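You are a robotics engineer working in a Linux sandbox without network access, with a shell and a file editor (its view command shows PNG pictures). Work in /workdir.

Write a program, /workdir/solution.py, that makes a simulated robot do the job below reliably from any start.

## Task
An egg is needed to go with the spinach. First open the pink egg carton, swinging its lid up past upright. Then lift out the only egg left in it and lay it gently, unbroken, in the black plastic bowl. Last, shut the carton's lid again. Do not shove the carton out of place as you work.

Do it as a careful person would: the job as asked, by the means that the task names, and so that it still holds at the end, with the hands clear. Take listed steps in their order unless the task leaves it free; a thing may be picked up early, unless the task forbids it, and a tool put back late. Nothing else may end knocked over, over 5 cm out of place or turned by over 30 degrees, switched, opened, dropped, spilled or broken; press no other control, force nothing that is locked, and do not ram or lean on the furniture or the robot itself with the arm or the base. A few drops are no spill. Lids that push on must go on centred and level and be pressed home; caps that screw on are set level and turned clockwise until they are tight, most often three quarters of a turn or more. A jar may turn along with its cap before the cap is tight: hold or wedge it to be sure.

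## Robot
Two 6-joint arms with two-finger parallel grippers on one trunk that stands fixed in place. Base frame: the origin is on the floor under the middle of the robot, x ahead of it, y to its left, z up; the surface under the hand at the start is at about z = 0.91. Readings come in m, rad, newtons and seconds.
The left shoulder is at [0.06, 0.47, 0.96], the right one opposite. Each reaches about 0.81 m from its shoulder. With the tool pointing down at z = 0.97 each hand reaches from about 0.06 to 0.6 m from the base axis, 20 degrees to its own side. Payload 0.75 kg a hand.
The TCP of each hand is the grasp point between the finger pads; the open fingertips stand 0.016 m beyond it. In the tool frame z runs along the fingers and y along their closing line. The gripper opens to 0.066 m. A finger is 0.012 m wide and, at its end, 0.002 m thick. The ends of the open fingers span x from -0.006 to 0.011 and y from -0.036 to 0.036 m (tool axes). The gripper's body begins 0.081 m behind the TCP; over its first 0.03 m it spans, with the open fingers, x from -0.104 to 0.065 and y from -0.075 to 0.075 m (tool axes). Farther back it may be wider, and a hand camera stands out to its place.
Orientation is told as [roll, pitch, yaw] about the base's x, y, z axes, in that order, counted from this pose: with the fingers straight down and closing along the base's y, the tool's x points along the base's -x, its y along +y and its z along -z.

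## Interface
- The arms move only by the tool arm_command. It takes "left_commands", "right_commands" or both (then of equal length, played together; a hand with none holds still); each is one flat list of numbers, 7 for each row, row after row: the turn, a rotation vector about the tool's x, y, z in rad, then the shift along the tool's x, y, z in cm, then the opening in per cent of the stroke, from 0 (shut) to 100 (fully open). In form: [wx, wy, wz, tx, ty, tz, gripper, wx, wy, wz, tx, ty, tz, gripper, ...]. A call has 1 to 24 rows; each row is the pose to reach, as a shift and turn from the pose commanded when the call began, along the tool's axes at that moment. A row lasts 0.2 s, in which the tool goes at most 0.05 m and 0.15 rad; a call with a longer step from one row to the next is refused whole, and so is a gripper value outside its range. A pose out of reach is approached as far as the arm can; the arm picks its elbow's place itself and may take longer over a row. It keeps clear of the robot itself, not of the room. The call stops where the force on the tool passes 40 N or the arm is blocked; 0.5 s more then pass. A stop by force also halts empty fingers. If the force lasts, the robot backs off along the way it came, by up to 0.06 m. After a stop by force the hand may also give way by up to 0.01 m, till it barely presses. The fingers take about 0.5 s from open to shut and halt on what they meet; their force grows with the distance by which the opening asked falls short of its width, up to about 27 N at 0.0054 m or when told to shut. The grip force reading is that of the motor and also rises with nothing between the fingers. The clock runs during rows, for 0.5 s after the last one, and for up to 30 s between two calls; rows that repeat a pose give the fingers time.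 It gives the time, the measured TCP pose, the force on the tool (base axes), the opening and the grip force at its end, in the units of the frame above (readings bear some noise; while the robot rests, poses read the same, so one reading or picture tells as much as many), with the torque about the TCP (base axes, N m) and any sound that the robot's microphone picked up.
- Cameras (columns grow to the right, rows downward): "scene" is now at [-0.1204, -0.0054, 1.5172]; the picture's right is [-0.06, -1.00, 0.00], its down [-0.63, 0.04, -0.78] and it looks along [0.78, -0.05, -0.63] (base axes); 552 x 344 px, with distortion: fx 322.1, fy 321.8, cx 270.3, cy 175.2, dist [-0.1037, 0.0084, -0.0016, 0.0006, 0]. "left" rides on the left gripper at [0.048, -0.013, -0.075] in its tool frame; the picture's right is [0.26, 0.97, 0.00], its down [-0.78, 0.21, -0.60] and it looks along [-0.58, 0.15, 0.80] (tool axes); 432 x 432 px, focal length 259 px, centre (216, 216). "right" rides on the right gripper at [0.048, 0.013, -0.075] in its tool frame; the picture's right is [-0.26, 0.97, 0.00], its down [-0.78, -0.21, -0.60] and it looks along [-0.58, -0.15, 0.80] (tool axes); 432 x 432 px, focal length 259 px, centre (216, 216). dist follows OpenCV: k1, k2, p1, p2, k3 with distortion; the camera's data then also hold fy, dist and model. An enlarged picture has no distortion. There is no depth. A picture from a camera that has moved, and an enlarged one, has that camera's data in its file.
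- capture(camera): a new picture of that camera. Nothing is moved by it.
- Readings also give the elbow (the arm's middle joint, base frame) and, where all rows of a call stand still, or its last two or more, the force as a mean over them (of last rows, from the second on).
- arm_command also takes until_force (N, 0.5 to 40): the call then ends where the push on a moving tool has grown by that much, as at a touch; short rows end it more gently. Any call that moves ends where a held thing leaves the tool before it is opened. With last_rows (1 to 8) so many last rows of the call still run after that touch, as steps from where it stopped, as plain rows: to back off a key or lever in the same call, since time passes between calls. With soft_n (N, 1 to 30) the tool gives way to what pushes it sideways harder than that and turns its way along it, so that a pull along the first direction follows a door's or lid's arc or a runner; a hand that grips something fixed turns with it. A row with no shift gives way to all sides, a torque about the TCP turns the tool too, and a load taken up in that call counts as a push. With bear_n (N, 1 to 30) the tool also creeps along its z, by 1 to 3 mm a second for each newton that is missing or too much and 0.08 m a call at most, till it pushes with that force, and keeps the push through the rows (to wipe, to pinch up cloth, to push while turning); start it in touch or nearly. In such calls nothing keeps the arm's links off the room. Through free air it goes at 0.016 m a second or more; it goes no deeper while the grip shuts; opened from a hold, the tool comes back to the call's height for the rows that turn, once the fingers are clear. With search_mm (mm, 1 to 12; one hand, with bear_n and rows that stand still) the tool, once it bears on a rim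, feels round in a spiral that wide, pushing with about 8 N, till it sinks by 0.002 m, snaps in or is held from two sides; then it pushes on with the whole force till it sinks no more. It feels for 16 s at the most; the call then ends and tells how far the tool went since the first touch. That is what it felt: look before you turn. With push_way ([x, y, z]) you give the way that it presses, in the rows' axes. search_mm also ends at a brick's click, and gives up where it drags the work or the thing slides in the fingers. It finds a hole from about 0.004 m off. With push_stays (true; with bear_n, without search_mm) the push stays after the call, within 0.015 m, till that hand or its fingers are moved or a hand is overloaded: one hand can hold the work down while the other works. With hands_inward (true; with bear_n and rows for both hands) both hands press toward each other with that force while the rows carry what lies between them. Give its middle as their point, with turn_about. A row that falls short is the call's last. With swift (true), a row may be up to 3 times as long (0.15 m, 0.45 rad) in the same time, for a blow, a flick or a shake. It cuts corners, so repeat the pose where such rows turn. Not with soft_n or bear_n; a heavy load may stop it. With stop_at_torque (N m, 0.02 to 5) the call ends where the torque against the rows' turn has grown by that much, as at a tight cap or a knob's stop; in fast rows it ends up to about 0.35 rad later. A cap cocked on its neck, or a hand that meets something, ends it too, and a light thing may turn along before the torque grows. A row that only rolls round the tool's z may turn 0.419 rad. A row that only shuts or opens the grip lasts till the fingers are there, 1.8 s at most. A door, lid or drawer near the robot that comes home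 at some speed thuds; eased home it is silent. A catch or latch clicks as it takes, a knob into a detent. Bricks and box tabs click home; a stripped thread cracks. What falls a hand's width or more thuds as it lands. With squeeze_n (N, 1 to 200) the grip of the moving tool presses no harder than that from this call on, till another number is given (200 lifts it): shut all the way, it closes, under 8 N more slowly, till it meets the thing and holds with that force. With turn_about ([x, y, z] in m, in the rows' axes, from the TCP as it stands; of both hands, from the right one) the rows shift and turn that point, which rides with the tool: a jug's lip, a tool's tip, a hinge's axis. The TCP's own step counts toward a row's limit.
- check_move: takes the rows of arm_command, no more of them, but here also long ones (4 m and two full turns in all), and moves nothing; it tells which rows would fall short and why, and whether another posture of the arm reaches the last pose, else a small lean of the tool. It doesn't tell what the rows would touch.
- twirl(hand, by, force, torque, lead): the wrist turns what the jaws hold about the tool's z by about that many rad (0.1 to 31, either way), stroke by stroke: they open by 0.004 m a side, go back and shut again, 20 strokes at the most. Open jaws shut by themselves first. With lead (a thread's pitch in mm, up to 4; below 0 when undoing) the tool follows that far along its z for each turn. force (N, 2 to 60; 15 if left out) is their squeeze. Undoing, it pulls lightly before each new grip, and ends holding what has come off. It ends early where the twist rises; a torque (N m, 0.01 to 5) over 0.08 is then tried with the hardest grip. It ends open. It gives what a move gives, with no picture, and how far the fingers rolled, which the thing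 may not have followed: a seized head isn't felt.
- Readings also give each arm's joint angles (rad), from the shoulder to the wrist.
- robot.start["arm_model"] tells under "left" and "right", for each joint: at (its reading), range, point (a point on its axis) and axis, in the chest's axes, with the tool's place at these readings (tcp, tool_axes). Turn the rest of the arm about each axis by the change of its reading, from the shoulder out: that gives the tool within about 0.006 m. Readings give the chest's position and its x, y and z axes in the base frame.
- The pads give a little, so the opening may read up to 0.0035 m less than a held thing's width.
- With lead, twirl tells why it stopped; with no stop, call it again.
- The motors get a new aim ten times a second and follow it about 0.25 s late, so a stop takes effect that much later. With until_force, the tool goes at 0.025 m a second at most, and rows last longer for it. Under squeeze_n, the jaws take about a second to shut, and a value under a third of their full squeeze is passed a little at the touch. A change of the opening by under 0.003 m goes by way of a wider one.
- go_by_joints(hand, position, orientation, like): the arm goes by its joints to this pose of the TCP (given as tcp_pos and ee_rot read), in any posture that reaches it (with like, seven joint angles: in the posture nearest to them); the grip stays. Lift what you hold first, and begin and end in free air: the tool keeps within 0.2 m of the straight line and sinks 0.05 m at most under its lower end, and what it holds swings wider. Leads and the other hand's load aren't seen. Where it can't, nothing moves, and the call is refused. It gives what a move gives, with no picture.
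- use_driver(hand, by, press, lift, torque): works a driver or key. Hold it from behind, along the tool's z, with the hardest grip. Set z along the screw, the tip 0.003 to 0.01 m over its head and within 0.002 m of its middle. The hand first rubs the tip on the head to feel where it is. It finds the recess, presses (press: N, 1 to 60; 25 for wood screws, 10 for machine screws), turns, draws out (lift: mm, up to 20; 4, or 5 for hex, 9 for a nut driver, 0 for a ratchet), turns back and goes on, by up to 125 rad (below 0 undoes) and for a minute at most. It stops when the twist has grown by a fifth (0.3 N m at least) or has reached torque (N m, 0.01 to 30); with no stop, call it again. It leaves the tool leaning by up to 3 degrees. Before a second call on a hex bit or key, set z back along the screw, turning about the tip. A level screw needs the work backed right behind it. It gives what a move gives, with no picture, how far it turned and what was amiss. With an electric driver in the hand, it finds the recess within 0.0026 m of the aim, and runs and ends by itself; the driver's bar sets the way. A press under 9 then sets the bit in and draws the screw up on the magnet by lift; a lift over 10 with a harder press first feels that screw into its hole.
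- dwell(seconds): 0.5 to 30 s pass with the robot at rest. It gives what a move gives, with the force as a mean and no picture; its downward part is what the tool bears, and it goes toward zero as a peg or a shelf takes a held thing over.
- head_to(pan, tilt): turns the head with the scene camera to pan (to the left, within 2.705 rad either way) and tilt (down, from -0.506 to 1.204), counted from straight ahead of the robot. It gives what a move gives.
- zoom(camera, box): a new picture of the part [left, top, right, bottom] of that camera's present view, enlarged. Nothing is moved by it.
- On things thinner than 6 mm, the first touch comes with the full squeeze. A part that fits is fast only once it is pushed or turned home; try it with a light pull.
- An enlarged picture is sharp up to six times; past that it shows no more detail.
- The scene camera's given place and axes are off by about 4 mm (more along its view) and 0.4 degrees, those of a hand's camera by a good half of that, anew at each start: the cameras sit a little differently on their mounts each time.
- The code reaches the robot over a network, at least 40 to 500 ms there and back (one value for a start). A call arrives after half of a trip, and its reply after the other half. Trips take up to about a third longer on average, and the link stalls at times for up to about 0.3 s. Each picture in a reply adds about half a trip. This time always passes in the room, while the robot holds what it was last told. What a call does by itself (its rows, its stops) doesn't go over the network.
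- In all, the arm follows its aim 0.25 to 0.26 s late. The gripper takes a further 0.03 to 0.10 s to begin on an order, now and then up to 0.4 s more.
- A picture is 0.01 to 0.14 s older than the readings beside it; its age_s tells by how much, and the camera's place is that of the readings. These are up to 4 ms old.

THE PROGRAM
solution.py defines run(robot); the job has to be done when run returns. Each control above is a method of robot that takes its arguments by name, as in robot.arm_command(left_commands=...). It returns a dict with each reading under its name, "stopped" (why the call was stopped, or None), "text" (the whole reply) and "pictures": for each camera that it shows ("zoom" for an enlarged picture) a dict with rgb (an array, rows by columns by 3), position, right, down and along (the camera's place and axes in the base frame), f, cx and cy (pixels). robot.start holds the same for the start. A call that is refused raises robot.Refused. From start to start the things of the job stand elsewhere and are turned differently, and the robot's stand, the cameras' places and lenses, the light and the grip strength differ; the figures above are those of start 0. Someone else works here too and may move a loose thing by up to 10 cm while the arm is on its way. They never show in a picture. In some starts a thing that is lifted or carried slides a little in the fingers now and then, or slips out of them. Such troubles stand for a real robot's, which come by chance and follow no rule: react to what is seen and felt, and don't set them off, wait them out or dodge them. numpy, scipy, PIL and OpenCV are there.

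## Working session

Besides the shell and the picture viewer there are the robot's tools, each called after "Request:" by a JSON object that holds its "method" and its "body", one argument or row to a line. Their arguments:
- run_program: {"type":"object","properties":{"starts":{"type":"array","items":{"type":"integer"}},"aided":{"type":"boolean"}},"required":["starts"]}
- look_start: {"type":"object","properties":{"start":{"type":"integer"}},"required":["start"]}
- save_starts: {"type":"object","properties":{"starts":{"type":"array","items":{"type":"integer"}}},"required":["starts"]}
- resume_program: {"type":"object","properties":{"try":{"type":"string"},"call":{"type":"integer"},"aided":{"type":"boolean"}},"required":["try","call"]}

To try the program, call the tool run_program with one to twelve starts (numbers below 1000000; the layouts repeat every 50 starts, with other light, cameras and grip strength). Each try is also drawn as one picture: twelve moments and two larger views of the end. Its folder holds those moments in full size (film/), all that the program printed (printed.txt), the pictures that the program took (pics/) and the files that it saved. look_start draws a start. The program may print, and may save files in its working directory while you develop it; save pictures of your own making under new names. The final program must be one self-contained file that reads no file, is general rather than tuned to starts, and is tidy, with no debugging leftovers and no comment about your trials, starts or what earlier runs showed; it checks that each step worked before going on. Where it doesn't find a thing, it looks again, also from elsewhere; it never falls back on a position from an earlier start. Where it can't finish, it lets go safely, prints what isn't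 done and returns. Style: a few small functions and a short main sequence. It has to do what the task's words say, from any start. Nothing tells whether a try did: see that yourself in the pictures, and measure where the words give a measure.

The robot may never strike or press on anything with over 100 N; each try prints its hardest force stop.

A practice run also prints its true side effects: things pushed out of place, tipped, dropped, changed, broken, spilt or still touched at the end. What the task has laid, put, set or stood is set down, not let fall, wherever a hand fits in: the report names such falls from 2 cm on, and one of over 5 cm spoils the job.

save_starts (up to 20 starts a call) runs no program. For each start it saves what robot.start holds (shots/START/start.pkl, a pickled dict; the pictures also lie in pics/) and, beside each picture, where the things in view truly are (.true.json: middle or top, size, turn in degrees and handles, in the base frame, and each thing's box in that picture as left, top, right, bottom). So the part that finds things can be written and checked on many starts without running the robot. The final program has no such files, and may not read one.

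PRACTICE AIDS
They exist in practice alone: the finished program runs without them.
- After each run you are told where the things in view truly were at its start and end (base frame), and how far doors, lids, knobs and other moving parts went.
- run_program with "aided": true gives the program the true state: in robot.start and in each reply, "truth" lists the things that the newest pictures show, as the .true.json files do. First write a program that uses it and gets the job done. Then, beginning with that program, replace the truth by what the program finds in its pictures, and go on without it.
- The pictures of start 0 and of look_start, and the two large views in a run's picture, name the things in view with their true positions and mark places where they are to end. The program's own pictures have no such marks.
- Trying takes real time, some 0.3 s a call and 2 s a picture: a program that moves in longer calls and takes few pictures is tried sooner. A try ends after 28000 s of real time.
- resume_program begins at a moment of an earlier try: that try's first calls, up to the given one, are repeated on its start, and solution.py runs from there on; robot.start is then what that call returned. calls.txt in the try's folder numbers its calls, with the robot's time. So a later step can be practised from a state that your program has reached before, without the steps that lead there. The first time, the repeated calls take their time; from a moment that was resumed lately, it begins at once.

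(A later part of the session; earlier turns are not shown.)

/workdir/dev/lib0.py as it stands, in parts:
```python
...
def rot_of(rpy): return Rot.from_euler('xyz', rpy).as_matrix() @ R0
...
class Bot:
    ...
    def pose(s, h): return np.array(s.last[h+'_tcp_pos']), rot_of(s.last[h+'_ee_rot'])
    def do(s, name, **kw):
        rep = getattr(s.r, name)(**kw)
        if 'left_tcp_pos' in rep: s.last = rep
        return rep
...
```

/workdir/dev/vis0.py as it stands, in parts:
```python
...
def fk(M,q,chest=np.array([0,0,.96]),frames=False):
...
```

View /workdir/dev/m.png

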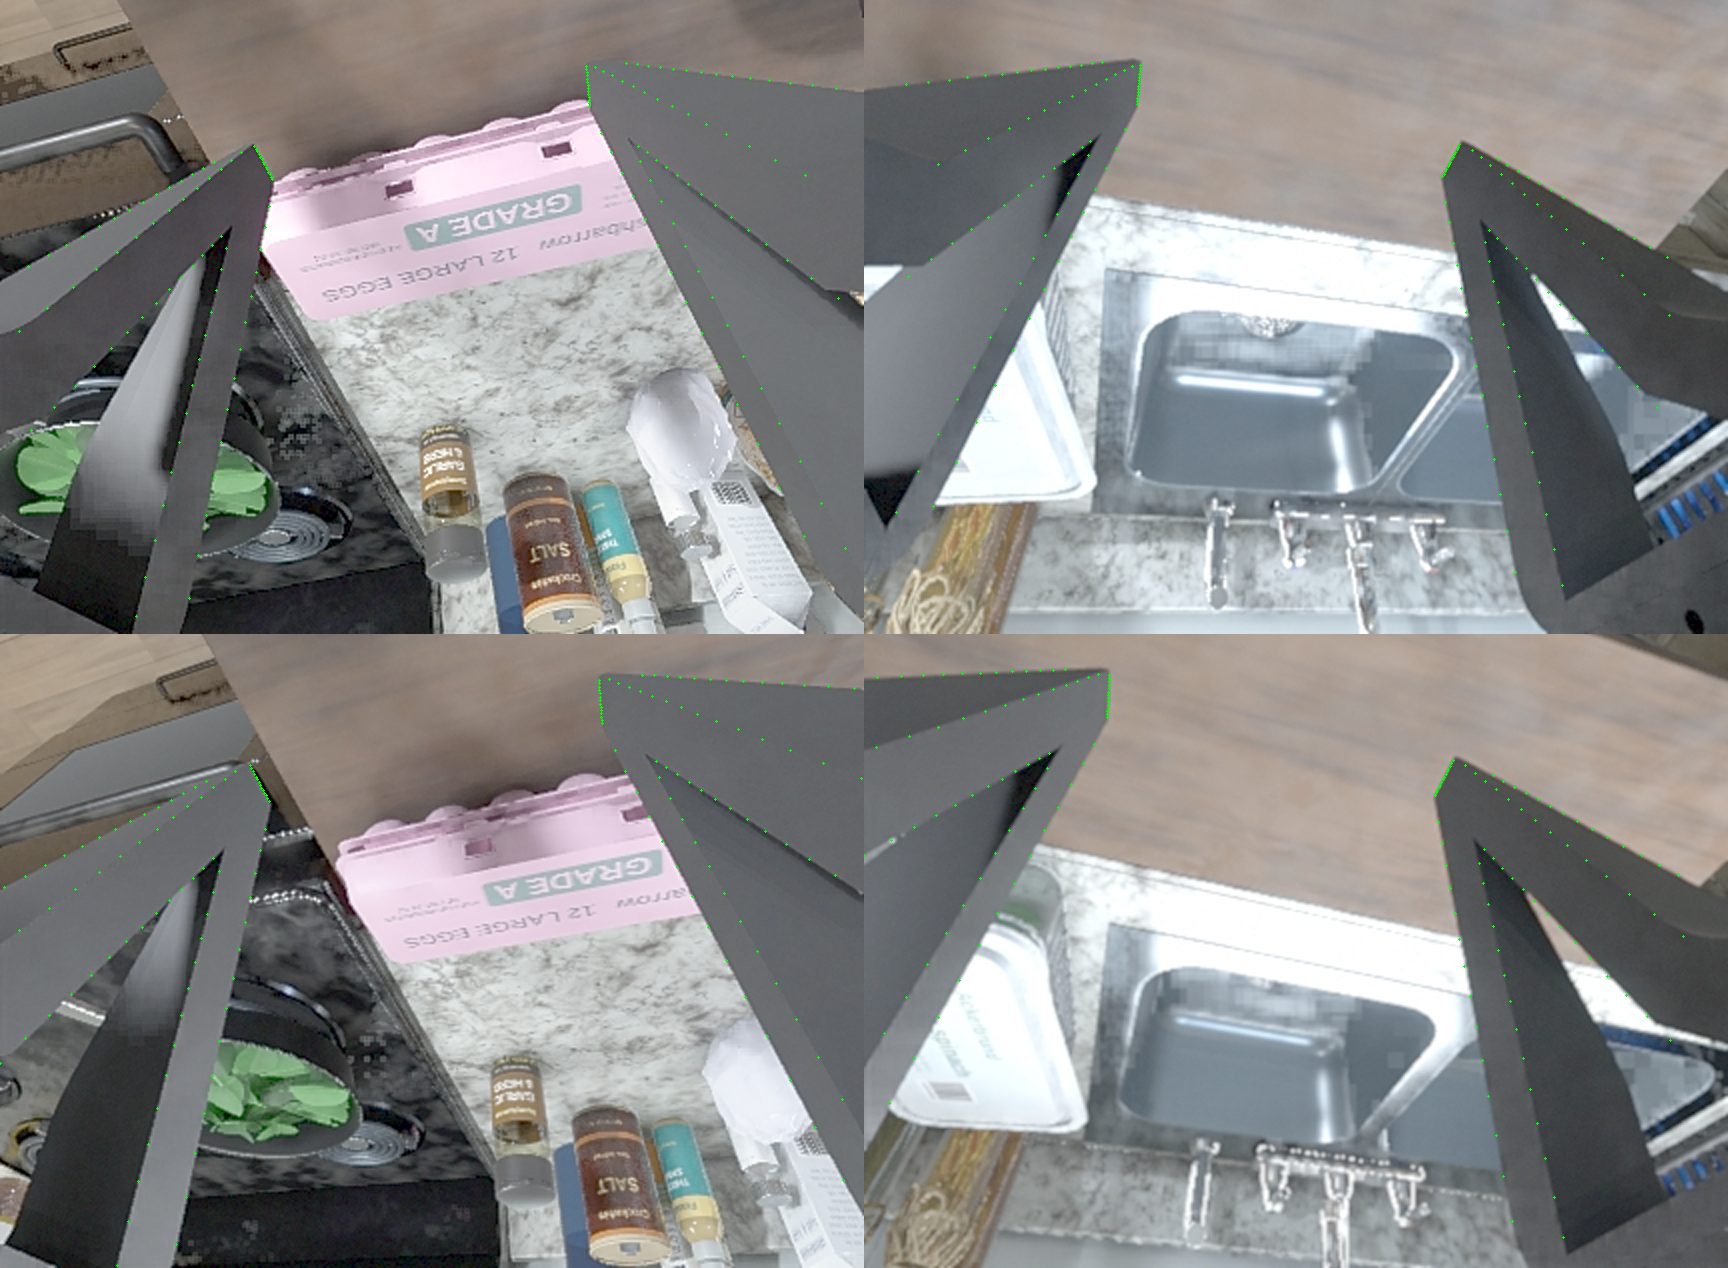

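```bash
cd /workdir; cat > dev/e3.py <<'E'
def run(robot):
    b = Bot(robot); h='right'
    cp, cQ = b.pose(h); data=[]
    def go(p, Q, step=0.03, hold=0, tag=''):
        nonlocal cp, cQ
        p=np.array(p,float)
        w = Rot.from_matrix(cQ.T @ Q).as_rotvec(); n=int(max(1,np.ceil(np.linalg.norm(p-cp)/step),np.ceil(np.linalg.norm(w)/.12)))
        flat=[]
        for k in list(range(1,n+1))+[n]*hold: flat+=list(w*k/n)+list(100*cQ.T@(p-cp)*k/n)+[100]
        rep=b.do('arm_command',right_commands=[float(x) for x in flat]); cp,cQ=p,Q
        P,R=b.pose(h)
        data.append((cp,cQ,P,R,rep['right_joint angles'],rep['right_wrist_force']))
        print(tag,rep['t'],np.round(cp,4),'err',np.round((P-cp)*1000,1),np.round(np.degrees(Rot.from_matrix(R@cQ.T).as_rotvec()),1),rep['right_wrist_force'],rep['stopped'])
    Q=rot_of([0,-.9,0.2]); p=np.array([.36,-.25,1.08])
    go(p,Q); go(p,Q); go(p,Q,hold=5)
    for ax in (2,0,1):
        for sg in (1,-1,-1,1):
            for k in range(4):
                p=p+np.eye(3)[ax]*.003*sg; go(p,Q,tag=f'ax{ax}')
    for d in ([0,0,.05],[0,0,-.05],[.05,0,0],[-.05,0,0],[0,.05,0],[0,-.05,0]):
        p=p+d; go(p,Q,step=.01,tag='big')
    Q=rot_of([0,-.6,0.5]); p=np.array([.62,-.2,1.08]); go(p,Q); go(p,Q,hold=5)
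    for d in ([0,0,.05],[0,0,-.05],[.05,0,0],[-.05,0,0],[0,.05,0],[0,-.05,0]):
        p=p+d; go(p,Q,step=.01,tag='big')
    pickle.dump(data,open('track.pkl','wb'))
E
cat dev/lib0.py dev/e3.py > solution.py
```

```text
(no output)
```

Request:
{"method": "run_program", "body": {
  "starts": [0]
}}

```text
start 0: the program ran to its end; ended at 86 s after 65 calls; force stops 0; side effects: none; picture: runs/005_start0/film.png
truly, at the start (base frame, m): egg carton lid middle [0.453, -0.17, 0.979], turned to 6.8 degrees (shut 0.0, open 165.0); black plastic bowl middle [0.338, 0.123, 0.939], turned -74.0 degrees; egg carton middle [0.45, -0.17, 0.93], turned -90.0 degrees; spinach leaf middle [0.596, 0.322, 0.918], turned -69.0 degrees; salad tub lid middle [0.675, 0.298, 0.999], turned 11.0 degrees
truly, at the end (base frame, m): egg carton lid middle [0.453, -0.17, 0.979], turned to 6.8 degrees (shut 0.0, open 165.0); black plastic bowl middle [0.338, 0.123, 0.939], turned -74.0 degrees; seasoning jar flip lid middle [0.78, -0.27, 1.04], turned to -0.0 degrees (shut 0.0, open 150.0); egg carton middle [0.45, -0.17, 0.93], turned -90.0 degrees; seasoning jar middle [0.78, -0.27, 0.973], turned -90.0 degrees; spinach leaf middle [0.657, -0.453, 0.973], turned 84.0 degrees; crumpled clear bag middle [0.787, -0.028, 0.951]; spinach leaf middle [0.664, -0.456, 0.979], turned 80.0 degrees; spinach leaf middle [0.618, -0.465, 0.975], turned 104.0 degrees; spinach leaf middle [0.593, -0.479, 0.977], turned -42.0 degrees; spinach leaf middle [0.703, -0.465, 0.978], turned 36.0 degrees; spinach leaf middle [0.589, -0.49, 0.971], turned -47.0 degrees; salt canister spout middle [0.918, -0.187, 1.047], turned to -0.0 degrees (shut 0.0, open 60.0); spinach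 leaf middle [0.666, -0.504, 0.973], turned 89.0 degrees; spinach leaf middle [0.572, -0.517, 0.979], turned 10.0 degrees; spinach leaf middle [0.725, -0.489, 0.97], turned -130.0 degrees
truly, parts that move: egg carton lid turns from 0 (shut) to 165 (open) degrees: 6.8 at the start, 6.8 to 6.8 on the way, 6.8 at the end; seasoning jar flip lid turns from 0 (shut) to 150 (open) degrees: -0 at the start, -0 to -0 on the way, -0 at the end; salt canister spout turns from 0 (shut) to 60 (open) degrees: -0 at the start, -0 to -0 on the way, -0 at the end
 ] [0.3 0.2 0.1] [-4.8, -11.3, -5.6] None
ax1 44.5 [ 0.36  -0.238  1.08 ] err [-1.8 -4.1 -0.3] [0.4 0.  0.1] [-4.7, -11.7, -7.6] None
ax1 45.6 [ 0.36  -0.241  1.08 ] err [-1.7 -0.9 -0.1] [0.4 0.  0.1] [-0.6, -1.4, -1.5] None
ax1 46.6 [ 0.36  -0.244  1.08 ] err [-1.2  1.4 -0.2] [0.2 0.1 0. ] [1.4, 5.4, 2.0] None
ax1 47.7 [ 0.36  -0.247  1.08 ] err [ 0.3  1.9 -1.3] [-0.1  0.3 -0.2] [3.6, 10.6, 5.9] None
ax1 48.8 [ 0.36 -0.25  1.08] err [ 1.2  2.3 -4.3] [-0.3  0.5 -0.2] [6.6, 14.4, 4.6] None
ax1 49.9 [ 0.36  -0.253  1.08 ] err [ 0.7  3.6 -3.9] [-0.3  0.5 -0.2] [6.8, 12.8, 4.0] None
ax1 51.0 [ 0.36  -0.256  1.08 ] err [ 1.4  4.  -3.2] [-0.3  0.5 -0.2] [7.0, 13.1, 4.6] None
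ax1 52.0 [ 0.36  -0.259  1.08 ] err [ 0.9  2.5 -2.5] [-0.3  0.4 -0.1] [6.2, 13.0, 4.2] None
ax1 53.1 [ 0.36  -0.262  1.08 ] err [ 0.5  2.8 -3. ] [-0.2  0.4 -0. ] [7.4, 13.7, 4.1] None
ax1 54.2 [ 0.36  -0.259  1.08 ] err [ 0.2 -0.2 -2.9] [-0.1  0.4 -0.1] [4.8, 2.2, 0.4] None
ax1 55.4 [ 0.36  -0.256  1.08 ] err [-0.4 -1.9 -2.4] [0.  0.3 0.1] [0.4, -2.4, -2.5] None
ax1 56.4 [ 0.36  -0.253  1.08 ] err [-1.7 -3.  -1.4] [0.2 0.2 0. ] [-3.9, -9.0, -7.8] None
ax1 57.5 [ 0.36 -0.25  1.08] err [-2.7 -3.4 -0.4] [0.4 0.1 0.1] [-4.5, -12.1, -6.9] None
big 59.5 [ 0.36 -0.25  1.13] err [-1.2 -0.7 -5.6] [-0.2  0.4 -0. ] [-2.1, -4.3, -8.9] None
big 61.6 [ 0.36 -0.25  1.08] err [-1.2 -1.5  7.8] [ 0.9 -0.4 -0.2] [0.9, 0.4, 7.4] None
big 63.5 [ 0.41 -0.25  1.08] err [-3.8 -2.8  1.4] [ 0.1  0.2 -0. ] [-10.2, -7.3, -5.1] None
big 65.4 [ 0.36 -0.25  1.08] err [ 3.7  2.2 -2.2] [-0.1  0.4  0.1] [10.4, 9.4, 3.1] None
big 67.3 [ 0.36 -0.2   1.08] err [-1.5 -3.7  1.1] [0.3 0.1 0.1] [-4.8, -12.8, -6.4] None
big 69.1 [ 0.36 -0.25  1.08] err [ 0.7  3.  -3.1] [-0.4  0.5 -0.1] [6.2, 14.1, 5.5] None
 71.8 [ 0.62 -0.2   1.08] err [-2.8 -0.3  0.6] [ 0.1 -0.1 -0.2] [-26.0, -11.2, -11.5] None
 73.8 [ 0.62 -0.2   1.08] err [-2.2 -0.3 -1.3] [ 0.1  0.1 -0.2] [-25.2, -11.2, -11.9] None
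big 76.1 [ 0.62 -0.2   1.13] err [  3.3   2.4 -30.6] [-0.7  2.4  0.2] [14.3, 7.4, 2.6] None
big 78.2 [ 0.62 -0.2   1.08] err [ -1.1  -0.6 -11.3] [ 0.3  0.5 -0.3] [-3.3, -2.0, -1.2] None
big 80.1 [ 0.67 -0.2   1.08] err [-19.2   1.2 -17.4] [-0.1  1.5  0.2] [-0.2, 0.3, 1.1] None
big 82.2 [ 0.62 -0.2   1.08] err [-15.8   0.1 -22.6] [-0.1  1.2  0. ] [17.8, 7.9, 3.2] None
big 84.0 [ 0.62 -0.15  1.08] err [-20.3  -1.4  -7.1] [0.3 0.3 0.1] [-27.0, -17.5, -12.6] None
big 85.9 [ 0.62 -0.2   1.08] err [-16.5   3.  -28.7] [-0.6  2.1  0.1] [28.0, 14.5, 9.1] None
```

```bash
cd /workdir; head -40 runs/005_start0/printed.txt; cat > dev/trk.py <<'E'
import sys,pickle; sys.path.insert(0,'/workdir/dev')
from vis0 import *
M=pickle.load(open('shots/0/start.pkl','rb'))['arm_model']['right']
D=pickle.load(open('runs/005_start0/track.pkl','rb')); J=[0,1,3,4,5,6]
def ik(P,Q,q):
    q=np.array(q)
    for _ in range(20):
        p,R,F=fk(M,q,frames=True)
        Jm=np.array([np.r_[F[j][1],np.cross(F[j][1],p-F[j][0])] for j in J]).T
        q[J]+=np.linalg.solve(Jm,np.r_[Rot.from_matrix(Q@R.T).as_rotvec(),P-p])
    return q
prev=None
for k,(cp,cQ,P,R,q,f) in enumerate(D):
    qc=ik(cp,cQ,q)
    if prev is not None and (k<22 or k>50): print(k,np.round(q,2)[J],'dq cmd',np.round((qc-prev)[J]*1000).astype(int),'err',np.round((q-qc)[J]*1000).astype(int))
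    prev=qc
E
python3 dev/trk.py
```

```text
 2.3 [ 0.36 -0.25  1.08] err [ 0.   2.9 -4. ] [-0.3  0.9 -0.1] [7.8, 13.3, 4.4] None
 3.4 [ 0.36 -0.25  1.08] err [-0.1  2.4 -5. ] [-0.5  0.7  0.1] [6.6, 12.7, 3.9] None
 5.5 [ 0.36 -0.25  1.08] err [-0.2  2.  -5.3] [-0.5  0.7  0.1] [5.8, 11.3, 4.0] None
ax2 6.6 [ 0.36  -0.25   1.083] err [-0.6  2.  -8.8] [-0.6  0.8  0.1] [2.2, 4.0, -6.4] None
ax2 7.7 [ 0.36  -0.25   1.086] err [ -1.1   0.9 -10.8] [-0.8  0.9  0.2] [1.5, 1.1, -10.3] None
ax2 8.7 [ 0.36  -0.25   1.089] err [ -0.6   1.8 -11. ] [-0.8  0.9  0.3] [1.7, 2.5, -10.1] None
ax2 9.8 [ 0.36  -0.25   1.092] err [ -0.9   0.9 -11.2] [-0.8  0.9  0.2] [1.6, 2.0, -11.1] None
ax2 10.9 [ 0.36  -0.25   1.089] err [-0.8  0.9 -7.3] [-0.7  0.9  0. ] [3.8, 6.0, -0.9] None
ax2 12.0 [ 0.36  -0.25   1.086] err [ 0.1  1.5 -3.2] [-0.2  0.4  0.1] [6.4, 10.3, 5.5] None
ax2 13.0 [ 0.36  -0.25   1.083] err [ 0.2  1.9 -0.8] [0.  0.3 0. ] [4.0, 7.9, 6.5] None
ax2 14.1 [ 0.36 -0.25  1.08] err [ 0.   1.4 -0.5] [-0.   0.4  0.1] [4.5, 8.5, 7.2] None
ax2 15.2 [ 0.36  -0.25   1.077] err [0.  1.2 0.2] [ 0.1  0.2 -0.1] [2.8, 6.5, 5.6] None
ax2 16.3 [ 0.36  -0.25   1.074] err [-0.1  1.1  1.5] [0.3 0.1 0.1] [4.4, 6.3, 6.4] None
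ax2 17.4 [ 0.36  -0.25   1.071] err [0.2 0.7 2. ] [ 0.4 -0.   0.1] [1.5, 5.1, 6.4] None
ax2 18.4 [ 0.36  -0.25   1.068] err [ 0.1 -0.1  2.6] [ 0.5 -0.1 -0.2] [2.2, 2.6, 6.1] None
ax2 19.5 [ 0.36  -0.25   1.071] err [-0.3  0.1 -1.3] [0.3 0.  0.1] [-0.1, -0.1, -3.2] None
ax2 20.6 [ 0.36  -0.25   1.074] err [-1.  -0.5 -4.6] [0.  0.4 0.1] [-3.4, -6.6, -8.8] None
ax2 21.7 [ 0.36  -0.25   1.077] err [-1.3 -0.6 -7.2] [-0.3  0.5  0.1] [-2.0, -2.4, -9.4] None
ax2 22.9 [ 0.36 -0.25  1.08] err [-1.4 -0.6 -7.7] [-0.4  0.6  0.1] [-0.9, -1.4, -9.5] None
ax0 23.9 [ 0.363 -0.25   1.08 ] err [-2.3 -1.9 -6.2] [-0.4  0.6 -0.1] [-5.9, -1.9, -5.9] None
ax0 25.0 [ 0.366 -0.25   1.08 ] err [-3.3 -3.  -4.4] [-0.3  0.5 -0.1] [-6.7, -3.8, -7.3] None
ax0 26.1 [ 0.369 -0.25   1.08 ] err [-3.6 -3.2 -1.3] [ 0.1  0.2 -0.1] [-10.3, -8.2, -5.6] None
ax0 27.2 [ 0.372 -0.25   1.08 ] err [-4.6 -2.8 -1.8] [ 0.2  0.1 -0. ] [-9.5, -7.8, -6.1] None
ax0 28.3 [ 0.369 -0.25   1.08 ] err [-1.8 -2.  -1.4] [0.2 0.1 0.1] [-2.8, -7.4, -6.1] None
ax0 29.4 [ 0.366 -0.25   1.08 ] err [ 0.2 -1.2 -1.5] [0.1 0.2 0.1] [3.2, -2.4, -1.0] None
ax0 30.5 [ 0.363 -0.25   1.08 ] err [ 0.6  0.7 -1.7] [0.2 0.2 0.1] [5.4, 2.2, 0.5] None
ax0 31.6 [ 0.36 -0.25  1.08] err [ 1.7  1.3 -2.4] [0.  0.4 0.1] [8.5, 5.3, 0.4] None
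ax0 32.6 [ 0.357 -0.25   1.08 ] err [ 2.7  2.6 -2.9] [-0.1  0.4 -0. ] [11.0, 10.2, 3.2] None
ax0 33.7 [ 0.354 -0.25   1.08 ] err [ 2.1  3.  -3.5] [-0.2  0.4  0. ] [11.4, 10.5, 3.1] None
ax0 34.8 [ 0.351 -0.25   1.08 ] err [ 1.8  2.8 -2.5] [-0.1  0.4 -0. ] [11.0, 10.5, 3.2] None
ax0 35.8 [ 0.348 -0.25   1.08 ] err [ 2.7  3.1 -2.2] [-0.1  0.4  0.1] [11.1, 11.2, 2.0] None
ax0 36.9 [ 0.351 -0.25   1.08 ] err [-0.6  2.7 -2.3] [-0.2  0.4  0. ] [3.4, 7.9, 0.9] None
ax0 38.0 [ 0.354 -0.25   1.08 ] err [-1.5  0.1 -2.5] [-0.4  0.5 -0. ] [-0.6, 4.7, -0.8] None
ax0 39.1 [ 0.357 -0.25   1.08 ] err [-1.9 -0.8 -1.9] [-0.1  0.4 -0.1] [-3.6, 0.9, -2.7] None
ax0 40.2 [ 0.36 -0.25  1.08] err [-3.  -1.7 -1.1] [ 0.   0.2 -0.1] [-5.8, -3.1, -3.1] None
ax1 41.3 [ 0.36  -0.247  1.08 ] err [-2.9 -4.3 -0.6] [ 0.1  0.2 -0.1] [-6.6, -8.8, -6.1] None
ax1 42.3 [ 0.36  -0.244  1.08 ] err [-2.3 -4.  -0.5] [ 0.2  0.2 -0. ] [-5.5, -11.0, -5.9] None
ax1 43.4 [ 0.36  -0.241  1.08 ] err [-1.3 -4.   0. ] [0.3 0.2 0.1] [-4.8, -11.3, -5.6] None
ax1 44.5 [ 0.36  -0.238  1.08 ] err [-1.8 -4.1 -0.3] [0.4 0.  0.1] [-4.7, -11.7, -7.6] None
ax1 45.6 [ 0.36  -0.241  1.08 ] err [-1.7 -0.9 -0.1] [0.4 0.  0.1] [-0.6, -1.4, -1.5] None
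1 [ 0.91 -0.36  2.14 -0.79  0.8   1.11] dq cmd [0 0 0 0 0 0] err [ 2 13 -1  5  1  0]
2 [ 0.91 -0.36  2.14 -0.79  0.8   1.11] dq cmd [0 0 0 0 0 0] err [ 2 13  1  5  1  0]
3 [ 0.91 -0.37  2.14 -0.79  0.8   1.11] dq cmd [  0  -2  -9   7   7 -10] err [ 2 13 10  0 -7  6]
4 [ 0.91 -0.37  2.14 -0.78  0.8   1.1 ] dq cmd [  0  -2  -9   7   7 -10] err [ 2 14 15 -2 -7  7]
5 [ 0.91 -0.37  2.13 -0.78  0.81  1.09] dq cmd [  0  -2  -9   7   7 -10] err [  2  16  15   0 -10   5]
6 [ 0.91 -0.37  2.12 -0.77  0.82  1.08] dq cmd [  0  -2  -9   7   7 -10] err [ 2 13 17 -2 -8  8]
7 [ 0.91 -0.37  2.12 -0.77  0.82  1.08] dq cmd [ 0  2  9 -7 -7 10] err [ 2 10  6  4  1  1]
8 [ 0.91 -0.37  2.12 -0.78  0.81  1.09] dq cmd [ 0  2  9 -7 -7 10] err [2 8 0 4 0 0]
9 [ 0.91 -0.37  2.12 -0.78  0.8   1.1 ] dq cmd [ 0  2  9 -7 -7 10] err [ 2  6 -6  5  2 -1]
10 [ 0.91 -0.37  2.13 -0.79  0.8   1.11] dq cmd [ 0  2  9 -7 -7 10] err [ 0  4 -4  8  3 -5]
11 [ 0.91 -0.37  2.14 -0.8   0.79  1.12] dq cmd [ 0  2  9 -7 -7 11] err [ 0  2 -4  5  1 -1]
12 [ 0.91 -0.37  2.15 -0.81  0.78  1.13] dq cmd [ 0  2  8 -8 -7 11] err [ 0  0 -6  6  1 -3]
13 [ 0.91 -0.37  2.16 -0.81  0.77  1.14] dq cmd [ 0  2  8 -8 -7 11] err [-2 -2 -3  7 -2 -4]
14 [ 0.91 -0.37  2.17 -0.82  0.77  1.16] dq cmd [ 0  2  8 -8 -7 11] err [-2 -5 -3  4  0  1]
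15 [ 0.91 -0.37  2.17 -0.82  0.76  1.15] dq cmd [  0  -2  -8   8   7 -11] err [-2 -2  7  0 -9  3]
16 [ 0.91 -0.37  2.17 -0.81  0.77  1.14] dq cmd [  0  -2  -8   8   7 -11] err [ -2   0  12   0 -10   4]
17 [ 0.91 -0.37  2.16 -0.8   0.78  1.13] dq cmd [  0  -2  -8   8   7 -11] err [ -2   2  17  -1 -11   4]
18 [ 0.91 -0.37  2.15 -0.8   0.78  1.12] dq cmd [  0  -2  -9   7   7 -11] err [ -2   4  16   1 -10   5]
19 [ 0.9  -0.37  2.15 -0.79  0.79  1.11] dq cmd [-10   6  -5   4  -8  -8] err [ 0 -2 17  2 -1  4]
20 [ 0.89 -0.37  2.14 -0.78  0.78  1.1 ] dq cmd [-10   6  -5   4  -8  -8] err [ 3 -9 17  3  2  2]
21 [ 0.88 -0.37  2.14 -0.78  0.77  1.09] dq cmd [-10   7  -5   4  -7  -8] err [  1 -15  15   2   0   4]
51 [ 0.91 -0.4   2.   -0.7   0.92  0.96] dq cmd [   0  -18 -154  101  126 -154] err [-2  0 15  1 -5  3]
52 [ 0.91 -0.39  2.13 -0.79  0.8   1.11] dq cmd [   0   18  154 -101 -126  154] err [ -2 -16 -10  10   8  -5]
53 [ 0.77 -0.28  2.05 -0.71  0.69  0.97] dq cmd [-145  113  -99   74 -109 -138] err [  1 -16   9  11   7  -7]
54 [ 0.9  -0.36  2.13 -0.78  0.79  1.1 ] dq cmd [ 145 -113   99  -74  109  138] err [-10  17 -11  12  -8 -11]
55 [ 1.02 -0.26  2.03 -0.84  0.86  1.22] dq cmd [ 110  139 -122  -56   68  115] err [ -4 -16  10   8  -3  -7]
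56 [ 0.92 -0.36  2.13 -0.79  0.8   1.12] dq cmd [-110 -139  122   56  -68 -115] err [ 4 15 -8  3  4  3]
57 [ 0.44  0.58  0.78  0.04  1.19 -0.06] dq cmd [ -473   973 -1397   834   412 -1178] err [  2 -19  34   0 -18   6]
58 [ 0.44  0.58  0.77  0.04  1.2  -0.06] dq cmd [0 0 0 0 0 0] err [  2 -14  27   1 -12   4]
59 [ 0.44  0.8   0.28  0.04  1.51 -0.06] dq cmd [    0   603 -1363    -3   759    27] err [  -2 -399  898    9 -456  -18]
60 [ 0.44  0.58  0.81  0.04  1.16 -0.06] dq cmd [   0 -603 1363    3 -759  -27] err [ -2 -16  65   8 -44   2]
61 [ 0.41  0.88  0.25  0.06  1.43 -0.08] dq cmd [  2227 -83639 -11778  18139 101632  27546] err [  -2251   83929   11288  -18119 -101406  -27560]
62 [ 0.45  0.52  0.94  0.04  1.1  -0.06] dq cmd [  -2227   83639   11778  -18139 -101632  -27546] err [  11  -78  203    5 -107    6]
63 [ 0.54  0.62  0.73 -0.01  1.2   0.04] dq cmd [  85  207 -379  -51  172   86] err [  15 -185  366   -1 -179   17]
64 [ 0.46  0.53  0.93  0.04  1.12 -0.05] dq cmd [ -85 -207  379   51 -172  -86] err [ 18 -63 191   0 -91  14]
```

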